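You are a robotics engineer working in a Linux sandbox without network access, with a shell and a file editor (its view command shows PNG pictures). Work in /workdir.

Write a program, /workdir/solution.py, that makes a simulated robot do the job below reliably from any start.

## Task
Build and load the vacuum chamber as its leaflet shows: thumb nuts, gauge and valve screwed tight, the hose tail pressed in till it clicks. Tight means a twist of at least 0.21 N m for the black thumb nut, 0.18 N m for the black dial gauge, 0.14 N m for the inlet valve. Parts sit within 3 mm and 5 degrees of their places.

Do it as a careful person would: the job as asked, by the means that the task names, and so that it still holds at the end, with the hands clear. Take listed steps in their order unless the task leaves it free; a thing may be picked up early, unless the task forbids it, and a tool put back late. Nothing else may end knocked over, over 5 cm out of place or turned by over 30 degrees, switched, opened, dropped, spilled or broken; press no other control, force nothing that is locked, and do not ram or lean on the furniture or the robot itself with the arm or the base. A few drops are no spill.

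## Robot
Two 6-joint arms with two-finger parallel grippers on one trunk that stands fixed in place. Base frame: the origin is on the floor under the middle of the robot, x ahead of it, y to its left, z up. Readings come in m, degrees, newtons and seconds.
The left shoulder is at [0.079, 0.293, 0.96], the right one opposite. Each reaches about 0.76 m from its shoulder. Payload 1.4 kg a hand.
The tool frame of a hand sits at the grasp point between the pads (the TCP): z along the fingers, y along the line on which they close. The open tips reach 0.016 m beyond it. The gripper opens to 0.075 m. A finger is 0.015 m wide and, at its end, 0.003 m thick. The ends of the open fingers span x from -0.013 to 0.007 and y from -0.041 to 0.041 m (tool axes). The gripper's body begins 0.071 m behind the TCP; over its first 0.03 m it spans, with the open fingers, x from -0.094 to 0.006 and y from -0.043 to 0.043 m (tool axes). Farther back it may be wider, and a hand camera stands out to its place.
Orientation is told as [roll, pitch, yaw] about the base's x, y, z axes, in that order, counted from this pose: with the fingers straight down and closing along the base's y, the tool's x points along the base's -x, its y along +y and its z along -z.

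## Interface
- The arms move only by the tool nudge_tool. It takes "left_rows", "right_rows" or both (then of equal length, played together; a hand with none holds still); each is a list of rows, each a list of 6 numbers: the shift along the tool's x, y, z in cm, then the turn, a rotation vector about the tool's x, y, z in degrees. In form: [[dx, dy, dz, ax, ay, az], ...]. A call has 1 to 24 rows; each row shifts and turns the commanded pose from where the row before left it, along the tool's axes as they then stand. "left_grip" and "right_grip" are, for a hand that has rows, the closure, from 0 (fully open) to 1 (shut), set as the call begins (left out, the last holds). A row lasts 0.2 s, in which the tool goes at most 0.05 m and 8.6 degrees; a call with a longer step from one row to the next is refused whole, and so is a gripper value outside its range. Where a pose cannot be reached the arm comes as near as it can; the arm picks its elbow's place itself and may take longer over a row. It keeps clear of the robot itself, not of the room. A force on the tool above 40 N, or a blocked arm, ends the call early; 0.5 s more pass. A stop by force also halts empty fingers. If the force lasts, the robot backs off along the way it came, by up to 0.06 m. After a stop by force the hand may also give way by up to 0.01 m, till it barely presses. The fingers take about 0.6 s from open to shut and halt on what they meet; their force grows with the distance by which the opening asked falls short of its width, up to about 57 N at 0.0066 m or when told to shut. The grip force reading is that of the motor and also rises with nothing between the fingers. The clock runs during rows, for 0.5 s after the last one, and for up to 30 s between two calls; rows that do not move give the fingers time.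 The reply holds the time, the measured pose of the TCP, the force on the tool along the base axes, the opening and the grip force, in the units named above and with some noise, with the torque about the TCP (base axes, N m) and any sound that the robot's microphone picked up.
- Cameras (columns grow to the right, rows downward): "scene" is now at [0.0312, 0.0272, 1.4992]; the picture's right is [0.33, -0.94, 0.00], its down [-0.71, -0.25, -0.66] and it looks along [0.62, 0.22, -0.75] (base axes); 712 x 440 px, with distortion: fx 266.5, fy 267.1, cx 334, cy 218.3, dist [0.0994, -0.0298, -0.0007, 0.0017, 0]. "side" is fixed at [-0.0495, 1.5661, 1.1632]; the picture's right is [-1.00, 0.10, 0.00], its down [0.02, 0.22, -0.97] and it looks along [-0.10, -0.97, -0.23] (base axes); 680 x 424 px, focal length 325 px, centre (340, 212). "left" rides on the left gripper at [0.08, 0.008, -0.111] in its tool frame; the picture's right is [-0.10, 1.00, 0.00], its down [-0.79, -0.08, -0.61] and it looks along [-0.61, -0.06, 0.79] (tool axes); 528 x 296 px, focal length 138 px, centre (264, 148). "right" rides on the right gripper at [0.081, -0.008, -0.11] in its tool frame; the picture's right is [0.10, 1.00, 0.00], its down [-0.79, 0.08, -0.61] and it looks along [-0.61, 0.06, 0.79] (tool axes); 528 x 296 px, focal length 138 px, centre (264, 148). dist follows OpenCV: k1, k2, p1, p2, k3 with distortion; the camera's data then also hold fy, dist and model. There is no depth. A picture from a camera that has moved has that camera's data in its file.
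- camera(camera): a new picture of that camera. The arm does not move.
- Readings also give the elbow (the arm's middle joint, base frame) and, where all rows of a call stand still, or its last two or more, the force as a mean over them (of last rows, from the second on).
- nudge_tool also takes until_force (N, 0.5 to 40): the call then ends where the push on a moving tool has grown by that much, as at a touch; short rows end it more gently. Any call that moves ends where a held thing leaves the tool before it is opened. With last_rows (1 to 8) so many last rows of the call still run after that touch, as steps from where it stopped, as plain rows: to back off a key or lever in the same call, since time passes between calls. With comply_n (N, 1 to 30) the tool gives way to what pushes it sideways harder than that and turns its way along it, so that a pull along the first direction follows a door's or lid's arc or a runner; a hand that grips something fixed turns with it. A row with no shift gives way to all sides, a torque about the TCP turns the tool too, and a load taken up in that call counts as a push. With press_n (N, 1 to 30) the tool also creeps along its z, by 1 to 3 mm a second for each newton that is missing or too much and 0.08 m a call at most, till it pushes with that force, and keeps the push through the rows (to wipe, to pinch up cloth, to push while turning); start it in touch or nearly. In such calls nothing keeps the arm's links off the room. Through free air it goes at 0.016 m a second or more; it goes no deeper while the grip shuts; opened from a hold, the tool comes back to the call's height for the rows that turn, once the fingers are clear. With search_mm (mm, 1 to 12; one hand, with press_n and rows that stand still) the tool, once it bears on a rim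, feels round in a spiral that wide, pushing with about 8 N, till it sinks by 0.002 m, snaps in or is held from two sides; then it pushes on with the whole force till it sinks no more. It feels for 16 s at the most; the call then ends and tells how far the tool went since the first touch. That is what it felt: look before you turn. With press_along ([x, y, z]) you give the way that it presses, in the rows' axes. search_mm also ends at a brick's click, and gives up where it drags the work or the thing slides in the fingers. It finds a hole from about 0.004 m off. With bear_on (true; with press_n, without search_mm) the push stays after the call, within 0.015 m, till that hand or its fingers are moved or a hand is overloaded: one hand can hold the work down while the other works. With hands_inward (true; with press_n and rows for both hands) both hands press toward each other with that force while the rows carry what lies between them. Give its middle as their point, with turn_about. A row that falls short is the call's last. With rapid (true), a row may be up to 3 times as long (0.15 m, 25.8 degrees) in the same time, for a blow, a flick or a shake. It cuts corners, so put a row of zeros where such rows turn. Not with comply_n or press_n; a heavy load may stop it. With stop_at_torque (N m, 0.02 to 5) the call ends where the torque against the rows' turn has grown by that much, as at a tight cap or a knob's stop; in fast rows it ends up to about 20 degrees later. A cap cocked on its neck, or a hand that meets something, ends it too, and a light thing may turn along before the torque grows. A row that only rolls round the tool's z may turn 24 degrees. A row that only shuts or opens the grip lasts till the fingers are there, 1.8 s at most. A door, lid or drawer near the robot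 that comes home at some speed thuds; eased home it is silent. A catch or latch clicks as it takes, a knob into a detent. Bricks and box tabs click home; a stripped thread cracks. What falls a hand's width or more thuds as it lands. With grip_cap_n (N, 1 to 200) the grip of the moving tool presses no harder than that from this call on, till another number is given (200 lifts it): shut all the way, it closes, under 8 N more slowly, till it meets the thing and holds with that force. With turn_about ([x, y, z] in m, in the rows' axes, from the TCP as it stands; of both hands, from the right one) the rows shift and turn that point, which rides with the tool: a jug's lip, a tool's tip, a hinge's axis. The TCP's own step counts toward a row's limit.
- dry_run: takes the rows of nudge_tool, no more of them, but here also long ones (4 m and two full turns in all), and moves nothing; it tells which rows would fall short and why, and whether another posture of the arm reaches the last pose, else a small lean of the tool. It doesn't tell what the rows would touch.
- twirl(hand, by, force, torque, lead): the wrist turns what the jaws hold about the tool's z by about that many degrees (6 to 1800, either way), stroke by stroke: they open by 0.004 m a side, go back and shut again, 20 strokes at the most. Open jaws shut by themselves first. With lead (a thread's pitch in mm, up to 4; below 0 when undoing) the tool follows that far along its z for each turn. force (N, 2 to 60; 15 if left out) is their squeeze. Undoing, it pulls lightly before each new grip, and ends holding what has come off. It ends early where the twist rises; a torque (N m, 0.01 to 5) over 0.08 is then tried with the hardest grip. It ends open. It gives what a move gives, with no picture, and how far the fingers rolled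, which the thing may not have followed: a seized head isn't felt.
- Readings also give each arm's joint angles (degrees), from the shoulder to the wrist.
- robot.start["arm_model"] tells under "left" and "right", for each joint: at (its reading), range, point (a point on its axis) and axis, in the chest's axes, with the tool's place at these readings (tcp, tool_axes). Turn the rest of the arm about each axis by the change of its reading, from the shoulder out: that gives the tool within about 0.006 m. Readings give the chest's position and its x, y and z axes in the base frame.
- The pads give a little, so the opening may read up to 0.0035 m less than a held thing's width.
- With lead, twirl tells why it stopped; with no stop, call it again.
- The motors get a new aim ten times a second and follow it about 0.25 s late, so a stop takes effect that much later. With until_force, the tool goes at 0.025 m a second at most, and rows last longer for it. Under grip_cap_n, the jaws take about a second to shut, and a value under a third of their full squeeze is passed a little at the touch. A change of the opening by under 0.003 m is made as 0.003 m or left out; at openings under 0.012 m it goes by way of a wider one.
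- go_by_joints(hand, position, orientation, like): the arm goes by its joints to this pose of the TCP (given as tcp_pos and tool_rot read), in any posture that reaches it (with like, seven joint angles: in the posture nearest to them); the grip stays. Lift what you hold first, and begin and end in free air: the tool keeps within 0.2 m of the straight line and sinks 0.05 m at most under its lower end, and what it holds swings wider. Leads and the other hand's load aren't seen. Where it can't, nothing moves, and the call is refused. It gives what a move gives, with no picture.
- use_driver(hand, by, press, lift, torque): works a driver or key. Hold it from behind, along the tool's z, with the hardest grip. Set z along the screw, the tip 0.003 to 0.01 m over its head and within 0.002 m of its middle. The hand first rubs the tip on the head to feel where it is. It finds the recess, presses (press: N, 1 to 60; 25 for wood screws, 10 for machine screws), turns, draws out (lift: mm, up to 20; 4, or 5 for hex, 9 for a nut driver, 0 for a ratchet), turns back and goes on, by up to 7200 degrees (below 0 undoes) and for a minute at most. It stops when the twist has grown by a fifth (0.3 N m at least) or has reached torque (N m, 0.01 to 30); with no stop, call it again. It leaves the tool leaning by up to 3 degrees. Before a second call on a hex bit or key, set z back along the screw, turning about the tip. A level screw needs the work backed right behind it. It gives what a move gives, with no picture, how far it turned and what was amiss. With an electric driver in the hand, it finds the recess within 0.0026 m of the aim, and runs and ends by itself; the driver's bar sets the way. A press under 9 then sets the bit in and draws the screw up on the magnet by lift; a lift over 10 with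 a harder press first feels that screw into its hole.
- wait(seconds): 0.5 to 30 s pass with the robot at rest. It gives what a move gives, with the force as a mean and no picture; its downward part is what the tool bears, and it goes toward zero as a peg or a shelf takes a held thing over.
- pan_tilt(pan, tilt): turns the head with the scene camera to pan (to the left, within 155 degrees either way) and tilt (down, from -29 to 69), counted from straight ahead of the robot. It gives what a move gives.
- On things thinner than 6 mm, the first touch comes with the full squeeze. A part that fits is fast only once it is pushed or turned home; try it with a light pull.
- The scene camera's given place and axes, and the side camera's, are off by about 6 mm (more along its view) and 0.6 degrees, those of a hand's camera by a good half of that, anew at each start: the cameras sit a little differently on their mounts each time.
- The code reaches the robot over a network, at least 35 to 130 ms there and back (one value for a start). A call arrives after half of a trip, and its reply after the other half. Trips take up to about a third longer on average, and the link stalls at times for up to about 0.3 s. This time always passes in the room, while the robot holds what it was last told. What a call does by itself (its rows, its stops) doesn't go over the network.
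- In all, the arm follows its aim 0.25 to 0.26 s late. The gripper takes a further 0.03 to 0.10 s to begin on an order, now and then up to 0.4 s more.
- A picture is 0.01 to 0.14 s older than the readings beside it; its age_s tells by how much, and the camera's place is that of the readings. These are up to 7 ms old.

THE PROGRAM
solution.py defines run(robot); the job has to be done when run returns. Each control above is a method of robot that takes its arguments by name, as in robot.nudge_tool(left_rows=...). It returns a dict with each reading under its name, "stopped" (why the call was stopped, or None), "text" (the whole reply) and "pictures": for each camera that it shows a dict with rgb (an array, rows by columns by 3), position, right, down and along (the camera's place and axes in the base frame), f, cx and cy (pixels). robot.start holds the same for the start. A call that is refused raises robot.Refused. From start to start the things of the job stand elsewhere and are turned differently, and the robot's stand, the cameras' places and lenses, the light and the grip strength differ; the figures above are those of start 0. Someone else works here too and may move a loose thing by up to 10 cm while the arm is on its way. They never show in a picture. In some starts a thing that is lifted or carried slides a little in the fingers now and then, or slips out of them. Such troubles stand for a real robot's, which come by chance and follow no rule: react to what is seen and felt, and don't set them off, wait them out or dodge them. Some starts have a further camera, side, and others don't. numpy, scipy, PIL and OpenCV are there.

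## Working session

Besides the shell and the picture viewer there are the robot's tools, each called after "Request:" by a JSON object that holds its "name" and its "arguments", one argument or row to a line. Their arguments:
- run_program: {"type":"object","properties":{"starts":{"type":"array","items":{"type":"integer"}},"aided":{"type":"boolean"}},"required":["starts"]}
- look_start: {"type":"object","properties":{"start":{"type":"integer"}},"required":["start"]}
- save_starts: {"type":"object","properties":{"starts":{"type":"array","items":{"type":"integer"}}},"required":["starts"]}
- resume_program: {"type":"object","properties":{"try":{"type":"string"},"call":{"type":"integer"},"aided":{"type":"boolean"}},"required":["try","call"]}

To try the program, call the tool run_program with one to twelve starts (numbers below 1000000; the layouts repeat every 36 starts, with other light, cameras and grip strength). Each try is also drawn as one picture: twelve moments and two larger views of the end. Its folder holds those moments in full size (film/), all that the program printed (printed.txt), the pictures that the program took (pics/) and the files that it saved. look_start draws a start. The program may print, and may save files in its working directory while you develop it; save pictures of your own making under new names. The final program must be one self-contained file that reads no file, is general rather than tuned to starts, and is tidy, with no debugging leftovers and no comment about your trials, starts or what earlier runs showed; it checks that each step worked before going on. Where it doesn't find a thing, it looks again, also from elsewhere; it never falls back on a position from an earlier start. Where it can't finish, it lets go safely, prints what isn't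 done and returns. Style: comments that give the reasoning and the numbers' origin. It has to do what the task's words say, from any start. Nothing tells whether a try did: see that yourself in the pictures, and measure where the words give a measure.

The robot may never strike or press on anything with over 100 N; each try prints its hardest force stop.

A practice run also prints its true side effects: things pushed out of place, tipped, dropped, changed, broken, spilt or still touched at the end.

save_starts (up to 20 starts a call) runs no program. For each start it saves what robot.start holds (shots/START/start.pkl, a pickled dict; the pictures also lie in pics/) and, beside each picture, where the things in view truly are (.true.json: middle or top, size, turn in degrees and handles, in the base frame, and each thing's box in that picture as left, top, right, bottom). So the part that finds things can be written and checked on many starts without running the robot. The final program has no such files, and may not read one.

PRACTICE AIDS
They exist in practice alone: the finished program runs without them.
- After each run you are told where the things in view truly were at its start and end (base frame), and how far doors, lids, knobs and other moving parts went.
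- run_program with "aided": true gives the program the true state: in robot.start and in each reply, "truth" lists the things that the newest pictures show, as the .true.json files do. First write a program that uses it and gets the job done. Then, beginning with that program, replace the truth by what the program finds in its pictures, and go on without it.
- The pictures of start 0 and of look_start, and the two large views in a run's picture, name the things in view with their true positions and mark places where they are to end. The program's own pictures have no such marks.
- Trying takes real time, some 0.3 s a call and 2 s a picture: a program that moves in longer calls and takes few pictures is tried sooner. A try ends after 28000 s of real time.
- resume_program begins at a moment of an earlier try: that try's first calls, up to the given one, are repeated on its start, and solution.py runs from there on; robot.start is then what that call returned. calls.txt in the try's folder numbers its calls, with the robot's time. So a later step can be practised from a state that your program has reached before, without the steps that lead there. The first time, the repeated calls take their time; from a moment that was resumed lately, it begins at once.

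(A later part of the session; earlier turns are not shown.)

```bash
cd /workdir && wc -l src/*.py && cat src/k_handling.py
```

```text
   184 src/a_geometry.py
   164 src/b_shapes.py
   219 src/c_vision.py
   367 src/d_arm.py
   156 src/e_calibration.py
   166 src/f_parts.py
   144 src/g_finding.py
   146 src/h_planning.py
   231 src/i_cell.py
   155 src/ib_seeking.py
   130 src/j_grips.py
   340 src/k_handling.py
   184 src/l_arranging.py
   214 src/m_screwing.py
   196 src/n_job.py
  2996 total


# ---------------------------------------------------------------------------
# Handling: taking a part, bringing it over its place under both hands' cameras, setting it in.
# ---------------------------------------------------------------------------

SQUEEZE = {"ring": 8, "washer": 40, "cradle": 20, "black gasket": 20, "red gasket": 20, "nut": 40,
           "sinker": 35, "gauge": 35, "valve": 35, "tube": 45}  # N; the rest take the full grip
FULL_SQUEEZE = 200
LIFT, HOVER = 26 * MM, 13 * MM
HIDDEN = ("washer", "ring", "nut")  # from the side, a finger covers these
NO_OFFSET = np.zeros(6)


def nearest_turn(T, like, symmetry):
    """T turned about its own axis, as its symmetry allows, to lie as near as it can to `like`."""
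    angle = yaw_of(inverse(T) @ like)
    return T @ flat(yaw=angle - (wrapped(angle, 2 * np.pi / symmetry) if symmetry else 0))


def pushing(*forces):
    return [np.r_[force, 0, 0, 0] for force in forces]


class Seat:
    """Where a part goes: `at` in the target's axes. Heights over that, in mm: `entry`, where it first meets
    what guides it; `rise`, from where it comes straight down; `drop`, where it is let go. It has `play` to
    each side, and its yaw matters as much as it moves a point at `lever`. It comes from `aside` of a neighbour."""

    def __init__(self, target, at, entry, rise, play, lever=0, drop=0, aside=0 * EX):
        self.target, self.expected, self.at = target, target.T, pose(at=np.array(at) * MM)
        self.entry, self.rise, self.play, self.lever, self.drop = np.array([entry, rise, play, lever, drop]) * MM
        self.aside, self.eyes = aside * MM, []  # the hands whose cameras see it

    @property
    def place(self):
        return self.target.T @ self.at

    def facing(self, T, arm):
        """T turned as near to the held part as the seat allows."""
        return nearest_turn(T, arm.part, arm.held.symmetry if self.lever else 0)


class Handling(Seeking):
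    # ----- taking

    def on_table(self, thing, T=None):
        """The end of a plan at which a part lies now, or would lie at T."""
        there = thing if T is None else Thing(thing.kind, T)
        return [there.T] if toppled(there.T) else thing.alike(there.T), LIFT, SIDE_ROOM, self.standing([thing]) + [there]

    def find_again(self, thing, arm, doubt=8 * MM, seen=None):
        """Look at a part from nearby; returns its pose as this arm reads it, which was `seen` last time."""
        view, correction = self.look(arm), np.eye(4)
        if thing.on_tray or thing.fitted:  # a small part's own outline tells its distance poorly
            correction, seen = self.anchored(view, self.one("tray" if thing.on_tray else "base")), None
        T = thing.T if seen is None else seen
        fit = self.sight(view, thing, T, doubt, 0.1 if thing.on_tray else 1.2)
        note("  sight", thing.kind, (fit.T[:3, 3] - thing.T[:3, 3]) * 1000, yaw_of(fit.T @ inverse(thing.T)) / DEG, fit.match, fit.seen)  #dev
        if fit.seen > 0.2:  # else it is hidden from here, and the grip will tell
            if fit.match < 0.35 * thing.plainness:
                raise Missing(thing)
            self.set_pose(thing, fit.T)
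            T = fit.T
        T = inverse(correction) @ T
        return turned(pose(thing.T[:3, :3], T[:3, 3]), yaw_of(T @ inverse(thing.T)) * EZ)

    def reach_for(self, plan, thing, rise=LIFT, side_room=SIDE_ROOM):
        """Bring the open fingers round a part; returns its pose in the tool's axes."""
        arm, held_at, tcp = plan.arm, inverse(thing.T) @ plan.poses[0] @ plan.grip.T, np.eye(4)
        way = upright_ways(arm, thing.T @ held_at, rise)
        self.make_room(arm, way)
        arm.set_opening(plan.grip.width + 2 * side_room)
        self.go(arm, way[-1])
        T = self.find_again(thing, arm, (25 if thing.kind in PAINT else 10) * MM)
        arm.move(arm.hover(tcp, T @ held_at, 10 * MM, aside=3.5 * MM), 0.01)
        T = self.find_again(thing, arm, seen=T)
        goal = T @ held_at
        arm.trim(tcp, goal, 0.8 * MM)
        if 0 < plan.grip.tip < 1 * MM:  # a thin part on a bare top: the fingertips have to rest on that
            arm.swing_to(tcp[:3, 3], goal[2, 3] + 3 * MM)
            arm.dip(tcp[:3, 3], goal[2, 3] - 5 * MM)
            goal[2, 3] = arm.tool[2, 3] + plan.grip.tip
        else:
            arm.swing_to(tcp[:3, 3], goal[2, 3])
        note("  at grasp", (arm.tool[:3, 3] - goal[:3, 3]) * 1000, turn_vector(arm.tool @ inverse(goal)) / DEG)  #dev
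        if norm(arm.tool[:3, 3] - goal[:3, 3]) > 6 * MM:
            raise Failed(f"the fingers do not get round the {thing.kind}")
        return inverse(arm.tool) @ goal @ inverse(plan.grip.T)

    def close_on(self, arm, thing, grip):
        arm.grip(0, grip_cap_n=SQUEEZE.get(thing.kind, FULL_SQUEEZE))
        note("  opening", arm.opening * 1000, arm.reading("finger_force"))  #dev
        # The pads give by up to 3.5 mm; a curved wall reads 2 mm thicker than it is.
        if not max(grip.width - 4 * MM, 1 * MM) < arm.opening < grip.width + 4 * MM:
            raise Failed(f"the fingers closed to {arm.opening / MM:.1f} mm on the {thing.kind}")

    def take(self, plan, thing):
        arm, grip, in_hand = plan.arm, plan.grip, self.reach_for(plan, thing)
        self.close_on(arm, thing, grip)
        in_hand[1, 3] -= apply(in_hand, grip.T[:3, 3])[1]  # the closing fingers centre the part between them
        arm.held, arm.in_hand, arm.as_taken, arm.grasp = thing, in_hand, in_hand, grip
        thing.taken_from, thing.on_tray, thing.fitted = (thing.T, thing.on_tray), False, False
        arm.rise(LIFT)
        self.check_hold(arm, [self.look(arm)], 0.03)

    def check_hold(self, arm, views, margin, correction=np.eye(4)):
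        """See how the part sits in the fingers; a change has to match better by `margin`.

        Between the pads a part can only slide, and swing about the line of grip.
        """
        thing, tool = arm.held, correction @ arm.tool
        if not arm.holds:
            raise Failed(f"the {thing.kind} has left the fingers")
        line, scale = tool[:3, 1], np.repeat([MM, DEG], 3)
        pads = flat(*apply(tool, 10 * MM * EZ), np.arctan2(-line[0], line[1]))  # level, with y along that line
        own = inverse(tool @ arm.as_taken) @ pads
        to_part = np.kron(np.eye(2), own[:3, :3])
        to_part[:3, 3:] = np.cross(own[:3, 3], own[:3, :3].T).T
        spread = np.diag([2, 1.5, 2, 3, 5, 3] if arm.grasp.rough else [2, 0.7, 2, 0.7, 5, 0.7])
        if thing.kind in HIDDEN:  # so small an outline tells little of its distance and its swing
            sight = unit(apply(inverse(pads), views[0].T[:3, 3]) * [1, 0, 1])
            spread[:3, :3] -= 1.7 * np.outer(sight, sight)
            spread[4, 4] = 5 if thing.kind == "nut" else 1.2
        steps, spread = spread[np.ix_([0, 2, 4], [0, 2, 4])] * [1, 1, 0.5], to_part * scale @ spread

        def best(slips, prior=None):
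            starts = [pads @ nudged(scale * [x, 0, z, 0, swing, 0]) @ inverse(pads) @ tool @ arm.in_hand
                      for x, z, swing in slips]
            return max((self.fit(views, thing, spread @ spread.T, start if prior is None else prior,
                                 (3, 2, 1.5, 1.5), start) for start in starts), key=lambda fit: fit.match)

        fit = best([(0, 0, 0), *steps, *-steps], tool @ arm.as_taken)
        if fit.match < 0.45:
            far = best(itertools.product([0], (0, -5, -10), (-24, -16, -8, 0, 8, 16, 24)))
            if far.match > fit.match + 0.12:
                fit, arm.as_taken = far, inverse(tool) @ far.T
                note("    SLID")  #dev
        kept = self.fit(views, thing, [0.01] * 6, tool @ arm.in_hand, (1.5,))
        change = inverse(pads) @ fit.T @ inverse(tool @ arm.in_hand) @ pads  #dev
        note("    held", change[:3, 3] * 1000, turn_vector(change) / DEG, fit.match, kept.match, fit.seen, arm.opening * 1000)  #dev
        if max(fit.match, kept.match) < 0.2 * thing.plainness and fit.seen > 0.4:
            raise Failed(f"the {thing.kind} is not seen in the fingers")
        margin = 0.3 if thing.kind == "washer" else margin  # what lies behind it easily passes for its thin edge
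        if fit.match > max(kept.match + margin, 0.3 * thing.plainness):
            arm.in_hand = inverse(tool) @ fit.T

    # ----- lining up

    def in_seat(self, thing, seat):
        """The end of a plan at which a part is let go in its seat."""
        poses = thing.alike(lifted(seat.place, seat.drop), any_turn=not seat.lever)
        return poses, seat.rise - seat.drop, SEAT_ROOM, self.standing([thing])

    def carry(self, arm, seat):
        """Bring the held part over its seat, turned as suits the way it now sits in the fingers."""
        thing, actual = arm.held, copy.copy(arm.grasp)
        actual.T, actual.cost = inverse(arm.in_hand), -20
        plan = best_plan([arm], thing, [self.in_seat(thing, seat)], [actual, arm.grasp])
        if not plan.arm:
            raise Failed(f"the {thing.kind} can't be set in with this grip")
        mouth = lifted(plan.poses[0], seat.entry - seat.drop)
        way = upright_ways(arm, mouth @ inverse(arm.in_hand), seat.rise - seat.entry)
        tops = arm.chain.solve(np.array([shifted(arm.chain.tool(way[-1]), k * seat.aside) for k in (0, 1, 2)]))
        roomy = arm.room(tops) > DEG
        roomy[roomy] = Space(arm, self.standing()).clearance(tops[roomy], arm.opening) > 4 * MM
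        self.make_room(arm, way)
        self.go(arm, tops[max(np.flatnonzero(roomy), default=0)], 0.02)
        foot = apply(mouth, thing.corners[::max(len(thing.corners) // 12, 1)] * [1, 1, 0.3])
        other, camera = self.other(arm), arm.chain.tool(way[0]) @ arm.mount
        seat.eyes = [arm, other] if thing.kind not in HIDDEN and self.watch(other, foot, camera, way) else [arm]
        self.come_over(arm, seat, self.sight_seat(arm, seat, [arm]))
        checkpoint(self, "over " + thing.kind)  #dev

    def come_over(self, arm, seat, goal):
        """Go to hover over a pose of the held part, by stages: a part that lands on something presses only lightly."""
        start, end = arm.tool, shifted(arm.hover(arm.in_hand, goal, HOVER), seat.aside)
        heights = [start[2, 3] - 40 * MM] * bool(seat.aside.any() and start[2, 3] - end[2, 3] > 50 * MM)
        for height in heights + [end[2, 3]]:
            arm.move(shifted(end, (start - end)[:3, 3] * (height - end[2, 3]) / max(start[2, 3] - end[2, 3], MM)), 0.006)
            if arm.tool[2, 3] > height + 12 * MM:
                raise Failed(f"the {arm.held.kind} meets something on its way down")

    def sight_seat(self, arm, seat, eyes):
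        """See how the held part and its seat lie; returns the seat's mouth as the arm reads it."""
        snapshot(self, seat, eyes)  #dev
        views, target, base = [self.look(hand) for hand in eyes], seat.target, self.one("base")
        correction = [self.anchored(view, base) for view in views][0]
        if target is not base:
            others = self.hiding(target, *[t for t in (base, self.one("lid")) if target.kind in ("rod", "port")])
            spread = np.array([1, 1, 0.5, 0.3, 0.3, 1]) * len(views) / 2
            fit = Fit(views, target.solids, seat.expected, spread, others, (2.5, 2, 1.5, 1.5))
            note("    target", (fit.T[:3, 3] - seat.expected[:3, 3]) * 1000, fit.match, fit.seen)  #dev
            target.T = fit.T if fit.match > 0.3 and fit.seen > 0.6 else target.T
        # Against the steel lid a single picture is faint: it has to speak clearly for a change.
        self.check_hold(arm, views, 0.15 if len(views) == 1 else 0, correction)
        return seat.facing(inverse(correction) @ lifted(seat.place, seat.entry), arm)

    def line_up(self, arm, seat, offset=NO_OFFSET, within=0.3 * MM):
        """Bring the held part to a few millimetres over its seat's mouth, shifted and turned by `offset`."""
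        point = arm.in_hand[:3, 3]
        for _ in range(7):
            mouth = self.sight_seat(arm, seat, seat.eyes)
            goal = shifted(turned(mouth, offset[3:]), offset[:3])
            miss, above = arm.landing_miss(arm.in_hand, goal), arm.part[2, 3] - goal[2, 3]
            askew = tilt_of(inverse(goal) @ arm.landing(arm.in_hand, goal))
            note("    miss", miss[:2] * 1000, miss[2] / DEG, "askew", askew / DEG, "above", above * 1000)  #dev
            wide = min(norm(miss[:2]), norm(miss[:2] + seat.aside[:2])) > 6 * MM
            if wide or abs(miss[2]) > 3 * DEG or askew > 2.5 * DEG or not 0.5 * MM < above < 2 * HOVER:
                self.come_over(arm, seat, goal)
            elif above < 8 * MM and norm(miss * [1, 1, seat.lever]) < 3 * MM:
                arm.trim(arm.in_hand, goal, max(within, seat.play / 3), seat.lever)
                return mouth
            # The wrist lifts the part as it steps outward, and lowers it as it steps inward.
            if arm.landing_miss(arm.in_hand, goal)[:2] @ unit(goal[:2, 3] - arm.chain.root[:2]) > 2 * MM:
                arm.swing_to(point, goal[2, 3] + 5 * MM)
            arm.trim(arm.in_hand, goal, 0.8 * MM, seat.lever)
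            arm.swing_to(point, goal[2, 3] + 5 * MM)
        raise Failed(f"the {arm.held.kind} does not come to rest over its seat")

    # ----- setting in and letting go

    def peck_in(self, arm, seat, pecks=9):
        """Sink the part into the mouth, and return that. While it lands on the rim, try where the hole most likely is.

        The hole is sought among guesses (x, y, z, yaw). The cameras place it to about 0.5 mm, now and then to 1.2;
        a single camera is less sure along its line of sight, and there the rim's height tells how far off it was.
        """
        depth, scale, count = min(7 * MM, seat.entry - seat.drop), np.array([1, 1, seat.lever]), 900
        sight = unit(arm.part[:3, 3] - (arm.tool @ arm.mount)[:3, 3]) * (2.0 if len(seat.eyes) == 1 else 0.5)
        guesses = (self.random.normal(size=(count, 4)) * self.random.choice([0.5, 0.5, 1.2], (count, 1))
                   + np.outer(self.random.normal(size=count), np.r_[sight, 0])) * MM / arm.held.plainness
        holes, rims, offset = guesses[:, [0, 1, 3]] * [1, 1, 0.6 * (seat.lever > 0)], [], NO_OFFSET
        odds, near = np.ones(count), np.exp(-cdist(holes, holes, "sqeuclidean") / (2 * seat.play ** 2))
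        for _ in range(pecks):
            mouth = self.line_up(arm, seat, offset)
            point, at = arm.in_hand[:3, 3], -arm.landing_miss(arm.in_hand, mouth) * scale
            rim = np.median(rims) if rims else 0.3 * MM
            for beyond in (5 * MM, depth + 2 * MM, depth + 6 * MM):
                arm.dip(point, mouth[2, 3] - beyond)
                under = mouth[2, 3] - arm.part[2, 3]
                if under > 0.65 * depth or -(0.8 if rims else 2) * MM < under - rim < 1 * MM:
                    break
            note("    under", under * 1000, "at", at * 1000, (arm.part - mouth)[:2, 3] * 1000)  #dev
            if under > 0.65 * depth:
                return mouth
            rims.append(under)
            odds *= 1 - 0.8 * np.exp(-(norm(holes - at) / seat.play) ** 4)
            # The wrist and the pads give by about 0.3 mm under a peck.
            level = np.exp(-0.5 * ((np.median(rims[:3]) - 0.3 * MM + guesses[:, 2]) / (0.6 * MM)) ** 2) + 0.01
            x, y, yaw = holes[np.argmax(near @ (odds * level))] / np.maximum(scale, 1e-6)
            offset = np.array([x, y, 0, 0, 0, yaw])
            arm.swing_to(point, mouth[2, 3] - min(under, 0) + 4.5 * MM)
        return None

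    def hook_on(self, arm, seat, back):
        """Thread a washer or a nut on its rod, from `back` mm short of it, and return the seat's mouth.

        Tipped, it lets the edge of the rod's end reach into its hole even if it is 2 mm off. Drawing the hole's
        wall against the rod then centres it, and there it is levelled.
        """
        space, point = Space(arm, self.standing()), arm.in_hand[:3, 3]

        def ease(tip):  # drawn away from the robot, it slides more readily
            q = arm.chain.solve(turned(lifted(arm.part, -HOVER), tip) @ inverse(arm.in_hand))
            return min(arm.room(q) / DEG, 8) - 2 * np.nan_to_num(space.crowding(q, arm.opening)) - 5 * tip @ arm.tool[:3, 1]

        tip = max((way * 17 * DEG * unit(arm.tool[:3, 1] * [1, 1, 0]) for way in (1, -1)), key=ease)
        ahead = unit(np.cross(EZ, tip))  # the side that is raised
        arm.move(shifted(turned(arm.part, tip), -back * MM * ahead) @ inverse(arm.in_hand), 0.015)
        mouth = self.line_up(arm, seat, np.r_[-back * MM * ahead, tip], 0.7 * MM)
        arm.dip(point, mouth[2, 3] - 4 * MM)
        if arm.part[2, 3] > mouth[2, 3] + 1.5 * MM:
            arm.dip(point, mouth[2, 3] - 5 * MM)
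        def tell(label):  #dev
            d = (arm.part - mouth)[:3, 3] * 1000  #dev
            note("    hook", label, np.array([d @ ahead, d @ unit(tip), d[2]]), "tip", tip @ arm.tool[:3, 1] / DEG, arm.reading("contact_force"))  #dev
        tell("touch")  #dev
        touch, force = arm.part[:3, 3], -2 * EZ
        if abs(touch[2] - mouth[2, 3]) > 3.3 * MM:  # whatever it rests on, that is not the rod's end
            return None
        for pull in (2.5, 4, 6):
            last, force = force, pull * ahead - 2 * EZ
            arm.move(shifted(arm.tool, 3 * MM * ahead - MM * EZ), 0.001, push=pushing(last, force), at=point)
            tell(f"swept{pull}")  #dev
            gone = arm.part[:3, 3] - touch
            if gone @ ahead > 11 * MM:
                return None
            if gone[2] < -2.5 * MM:
                break
        level = pose(mouth[:3, :3], arm.part[:3, 3] - 3 * MM * EZ)
        arm.move(level @ inverse(arm.in_hand), 0.012, push=pushing(force, 2.5 * (ahead - EZ), -2 * EZ), at=point)
        tell("level")  #dev
        level = arm.part[:3, 3]
        if touch[2] - level[2] < 3.5 * MM:
            return None
        arm.move(shifted(arm.tool, -3 * MM * ahead), push=pushing(-2 * EZ, -2 * ahead), at=point)
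        tell("tug")  #dev
        return mouth if (level - arm.part[:3, 3]) @ ahead < 7 * MM else None  # beside the rod it comes away

    def lower(self, arm, seat, mouth):
        """Go on down from the mouth, harder while the part sticks; tells whether it got there."""
        goal, point = lifted(mouth, seat.drop - seat.entry), arm.in_hand[:3, 3]
        for force in (1 if seat.drop else 2, 3, 5):
            arm.move(goal @ inverse(arm.in_hand), 0.003, push=pushing(0 * EZ, -force * EZ), at=point)
            short = arm.part[:3, 3] - goal[:3, 3]
            note("    down", short * 1000, turn_vector(arm.part @ inverse(goal)) / DEG)  #dev
            if short[2] < 2.5 * MM:
                break
        return short[2] < 2.5 * MM and norm(short[:2]) < seat.play + 4.5 * MM

    def set_in(self, arm, seat):
        if seat.drop >= seat.entry:  # the fingers can't follow it in, but it has play enough to fall into place
            mouth = self.line_up(arm, seat)
            return arm.swing_to(arm.in_hand[:3, 3], mouth[2, 3])
        over = arm.tool
        for back in (4, 7.5, 1, 5.5, None) if seat.target.kind == "rod" else [None]:
            mouth = self.hook_on(arm, seat, back) if back else self.peck_in(arm, seat)
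            if mouth is not None and self.lower(arm, seat, mouth):
                return None
            arm.rise(over[2, 3] - arm.tool[2, 3])
            arm.move(over)
        raise Failed(f"the {arm.held.kind} does not go into its seat")

    def let_go(self, arm, T, rise, side_room):
        thing, width = arm.held, arm.grasp.width
        arm.rest()
        arm.grip(width + 2 * side_room)
        thing.T, arm.held = T, None
        arm.rise(rise)

    def sits(self, thing, eyes):
        """Whether a part that was built in is seen in its place."""
        views = [self.look(hand) for hand in eyes]
        for view in views:
            self.anchored(view, self.one("base"))
        fit = max((self.fit(views, thing, (1, 1, 1.5, 1.5, 1.5, 3), reaches=(3, 2, 1.5, 1.5), start=lifted(thing.T, by * MM))
                   for by in (0, 2)), key=lambda fit: fit.match)
        note("  SITS", thing.kind, (fit.T - thing.T)[:3, 3] * 1000, turn_vector(fit.T @ inverse(thing.T)) / DEG, fit.match, fit.seen)  #dev
        return fit.match > 0.45 * thing.plainness and norm((fit.T - thing.T)[:3, 3]) < 4.5 * MM
```

```bash
cd /workdir && cat src/c_vision.py
```

```text
# ---------------------------------------------------------------------------
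# Pictures, and fitting a part's edges to them
# ---------------------------------------------------------------------------

def sample(image, pixels):
    shape = pixels.shape[:-1]
    u, v = pixels.reshape(shape[0], -1, 2).astype(np.float32).transpose(2, 0, 1)
    out = cv2.remap(image, u, v, cv2.INTER_CUBIC, borderMode=cv2.BORDER_REPLICATE)
    return out.reshape(shape + image.shape[2:])


class View:
    """One picture as a pinhole camera at the pose T (x right, y down, z ahead)."""

    def __init__(self, picture):
        self.f = picture["f"]
        self.middle = np.array([picture["cx"], picture["cy"]]) - 0.5  # counted from pixel centres
        self.K = np.array([[self.f, 0, self.middle[0]], [0, self.f, self.middle[1]], [0, 0, 1]])
        self.rgb = np.ascontiguousarray(picture["rgb"])
        self.free = np.ones(self.rgb.shape[:2], np.uint8)  # 0 where the robot is in the way
        if "dist" in picture:
            lens = self.K.copy()
            lens[1, 1] = picture.get("fy", self.f)
            maps = cv2.initUndistortRectifyMap(lens, np.array(picture["dist"], float), None, self.K,
                                               self.free.shape[::-1], cv2.CV_32FC1)
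            self.rgb = cv2.remap(self.rgb, *maps, cv2.INTER_CUBIC)
            self.free = cv2.erode(cv2.remap(self.free, *maps, cv2.INTER_NEAREST), np.ones((5, 5)))
        axes = np.array([picture["right"], picture["down"], picture["along"]]).T
        self.T = pose(Rotation.from_matrix(axes).as_matrix(), picture["position"])
        self.arm = self.shares = None
        self.hands = []  # other hands that stood in the picture, as (solids, pose)
        self.balance(np.ones(3))

    def balance(self, gains):
        self.balanced = rgb = self.rgb.astype(np.float32) * np.asarray(gains, np.float32)
        light = rgb.mean(2)
        self.colour = cv2.GaussianBlur(np.dstack([light, rgb[..., 0] - rgb[..., 1], rgb[..., 2] - light]),
                                       (0, 0), 0.5)
        self.du, self.dv = (cv2.Scharr(self.colour, -1, *d) / 32 for d in ((1, 0), (0, 1)))

    def pixels(self, points):
        """Pixels of points in the camera's axes; those behind it land far outside."""
        ahead = points[..., 2:] > 0.01
        return np.where(ahead, points[..., :2] / np.maximum(points[..., 2:], 0.01) * self.f + self.middle, -99)

    def project(self, points):
        return self.pixels(apply(inverse(self.T), points))

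    def rays(self, pixels):
        flat_rays = np.concatenate([(pixels - self.middle) / self.f, np.ones(pixels.shape[:-1] + (1,))], -1)
        return unit(flat_rays @ self.T[:3, :3].T)

    def usable(self, pixels):
        rows, columns = self.free.shape
        u, v = np.moveaxis(np.round(pixels).astype(int), -1, 0)
        inside = (u > 1) & (u < columns - 2) & (v > 1) & (v < rows - 2)
        return inside & (self.free[np.clip(v, 0, rows - 1), np.clip(u, 0, columns - 1)] > 0)

    def cover(self, points, margin=2):
        """Mark the convex hull of these points (camera axes) as not usable."""
        points = points[points[:, 2] > 0.011]
        if len(points) > 2:
            hull = cv2.convexHull(np.round(np.clip(self.pixels(points), -3000, 3000)).astype(np.int32))
            cv2.fillConvexPoly(self.free, hull, 0)
            cv2.polylines(self.free, [hull], True, 0, 2 * margin)


def unhidden(points, eye, things):
    """Which points the eye sees past things, given as (solids, pose)."""
    shown = np.ones(len(points), bool)
    for solids, T in things:
        there, eye_there = apply(inverse(T), points), apply(inverse(T), eye)
        for solid in solids:
            if not solid.clear and shown.any():
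                shown[shown] = ~solid.hides(there[shown], eye_there)
    return shown


class Outline:
    """The edges of solids at the pose T that a view can see, as short samples."""

    def __init__(self, view, solids, T, others=(), masked=True):
        self.view, self.to_camera = view, inverse(view.T) @ T
        eye = inverse(self.to_camera)[:3, 3]
        curves = [(s, c) for s in solids for c in s.curves(eye)]
        per_curve = lambda values: np.repeat(np.array(values, float), [len(c) for _, c in curves], 0)
        data = np.vstack([c for _, c in curves])
        points, along, inward, faces = data[:, :3], data[:, 3:6], data[:, 6:9], data[:, 9]
        pixels = self.pixels(points)
        shown = (faces > 0) | (per_curve([s.clear for s, _ in curves]) > 0)
        shown[shown] = unhidden(points[shown], eye, [(solids, np.eye(4))])
        self.whole = max(shown.sum(), 1)
        shown &= view.usable(pixels) if masked else pixels[:, 0] > 0
        shown[shown] = unhidden(apply(T, points[shown]), view.T[:3, 3], [*others, *view.hands])
        # A crease close beside an outline would only be drawn to that stronger edge.
        crease = faces == 2
        if (shown & crease).any() and (shown & ~crease).any():
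            gap = cKDTree(pixels[shown & ~crease]).query(pixels[shown & crease])[0]
            shown[shown & crease] = gap > 2.5
        step = self.pixels(points + 1e-4 * along) - pixels
        normals = unit(step[:, ::-1] * [1, -1])
        normals[np.sum(normals * (self.pixels(points + 1e-4 * inward) - pixels), 1) < 0] *= -1
        tones = per_curve([(0, 0, 0) if s.tone is None else s.tone for s, _ in curves])
        tones[crease] = 0
        # Samples closer than a pixel and a half share their evidence.
        weights = per_curve([s.weight for s, _ in curves]) * np.where(crease, 0.5, 1)
        weights *= np.clip(norm(step) * 1e4 * 1.5 * MM, 0.1, 1.5) / 1.5
        self.all_points, self.shown = points, shown
        self.points, self.at, self.normals = points[shown], pixels[shown], normals[shown]
        self.tones, self.weights = tones[shown], weights[shown]
        self.curve = per_curve(range(len(curves)))[shown]

    def pixels(self, points):
        return self.view.pixels(apply(self.to_camera, points))

    def strength(self, gradient):
        """Edge strength from colour gradients (sample, position, channel)."""
        signed = np.einsum("npc,nc->np", gradient, self.tones)
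        return np.where(self.tones.any(1)[:, None], signed, norm(gradient))

    def measure(self, reach):
        """Offset in pixels to the picture's edge along each normal, and its clarity."""
        offsets = np.arange(-reach - 0.5, reach + 0.75, 0.25)
        at = self.at[:, None] + offsets[:, None] * self.normals[:, None]
        own = (sample(self.view.du, at) * self.normals[:, None, :1]
               + sample(self.view.dv, at) * self.normals[:, None, 1:])
        # Pooling along the curve lifts faint edges over the grain and the wood's streaks.
        pooled, count = own.copy(), np.ones(len(own))
        for k in (1, 2):
            near = (self.curve[k:] == self.curve[:-k]) & (norm(self.at[k:] - self.at[:-k]) < 8)
            pooled[k:] += own[:-k] * near[:, None, None]
            pooled[:-k] += own[k:] * near[:, None, None]
            count[k:] += near
            count[:-k] += near
        strength = np.maximum(self.strength(pooled / count[:, None, None]), 0)
        inner = strength[:, 1:-1]
        peaks = (inner >= strength[:, :-2]) & (inner > strength[:, 2:])
        merit = peaks * np.sqrt(inner) * np.exp(-(offsets[1:-1] / reach) ** 2)
        best, rows = merit.argmax(1) + 1, np.arange(len(merit))
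        before, peak, after = (strength[rows, best + k] for k in (-1, 0, 1))
        offset = offsets[best] + 0.125 * (before - after) / np.minimum(before - 2 * peak + after, -1e-6)
        clarity = np.clip((peak - 1.5) / 6, 0, 1) * (merit.max(1) > 0)  # the grain gives about 1.5
        return np.where(clarity > 0, offset, 0), clarity

    def jacobian(self):
        """Pixels along the normals per shift and turn of the part, in its own axes."""
        p = apply(self.to_camera, self.points)
        slope = np.column_stack([self.normals, -np.sum(self.normals * p[:, :2], 1) / p[:, 2]])
        slope = (slope * self.view.f / p[:, 2:]) @ self.to_camera[:3, :3]
        return np.column_stack([slope, np.cross(self.points, slope)])

    def evidence(self, at):
        """How well edges run through the samples if they lay at these pixels (sample, trial, 2)."""
        rows, columns = self.view.free.shape
        u, v = np.moveaxis(np.round(at).astype(int), -1, 0)
        u, v = np.clip(u, 0, columns - 1), np.clip(v, 0, rows - 1)
        du, dv, n = self.view.du[v, u], self.view.dv[v, u], self.normals[:, None]
        across = self.strength(du * n[..., :1] + dv * n[..., 1:])
        merit = np.clip(across - 0.5 * np.abs(self.strength(du * n[..., 1:] - dv * n[..., :1])), 0, 8)
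        return self.weights @ merit / self.weights.sum()

    def best_shift(self, radius):
        """The shift in whole pixels that puts the outline on the most edges."""
        steps = np.arange(-radius, radius + 1)
        shifts = np.stack(np.meshgrid(steps, steps), -1).reshape(-1, 2)
        merit = self.evidence(self.at[:, None] + shifts) * (1 - 0.1 * (norm(shifts) / radius) ** 2)
        return shifts[merit.argmax()], merit.max()

    def best_slide(self, T, radius):
        """The same for a level shift of the part, which stands at T, by up to `radius`."""
        pixel = norm(apply(self.to_camera, self.points.mean(0))) / self.view.f
        steps = np.linspace(-radius, radius, 2 * int(min(radius / pixel, 25)) + 3)
        shifts = np.stack(np.meshgrid(steps, steps, 0), -1).reshape(-1, 3)
        merit = self.evidence(self.pixels(self.points[:, None] + shifts @ T[:3, :3]))
        merit *= 1 - 0.1 * (norm(shifts) / radius) ** 2
        return shifts[merit.argmax()], merit.max()


def level_spread(T, spread):
    """The covariance, in the axes of T, of shifts (mm) and turns (degrees) along the base's axes."""
    to_part = np.kron(np.eye(2), T[:3, :3].T) * spread * np.repeat([MM, DEG], 3)
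    return to_part @ to_part.T


class Fit:
    """A part's pose from its edges in some views, held toward a prior.

    `spread` is the prior's standard deviation of shift (mm) and turn (degrees) in the
    part's axes, or its covariance. `match` is the share of the visible edges that were
    found where the pose puts them, and `seen` the share of the part in the best view.
    """

    def __init__(self, views, solids, T, spread, others=(), reaches=(4, 3, 2, 1.5, 1.5), start=None,
                 masked=True):
        spread = np.array(spread, float)
        covariance = spread if spread.ndim == 2 else np.diag((spread * np.repeat([MM, DEG], 3)) ** 2)
        prior = np.linalg.inv(covariance)
        self.T, self.match, self.seen, self.information = T if start is None else start, 0.0, 0.0, prior
        for reach in reaches:
            outlines = [Outline(view, solids, self.T, others, masked) for view in views]
            outlines = [o for o in outlines if len(o.at) > 5]
            if not outlines:
                self.match = self.seen = 0.0
                return
            offset, clarity = np.hstack([o.measure(reach) for o in outlines])
            J, weights = np.vstack([o.jacobian() for o in outlines]), np.hstack([o.weights for o in outlines])
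            back = inverse(self.T) @ T
            pull, step = prior @ np.r_[back[:3, 3], turn_vector(back)], np.zeros(6)
            for _ in range(6):
                miss = offset - J @ step
                # Neighbouring samples share their errors, so each counts as 0.7 px, not 0.3.
                w = weights * clarity / (1 + (miss / (0.4 * reach)) ** 2) ** 2 / 0.7 ** 2
                self.information = J.T @ (J * w[:, None]) + prior
                step = np.linalg.solve(self.information, J.T @ (w * offset) + pull)
            self.T = self.T @ nudged(step)
            self.match = weights @ (clarity * (np.abs(miss) < 0.7)) / weights.sum()
            self.seen = max(len(o.at) / o.whole for o in outlines)
```

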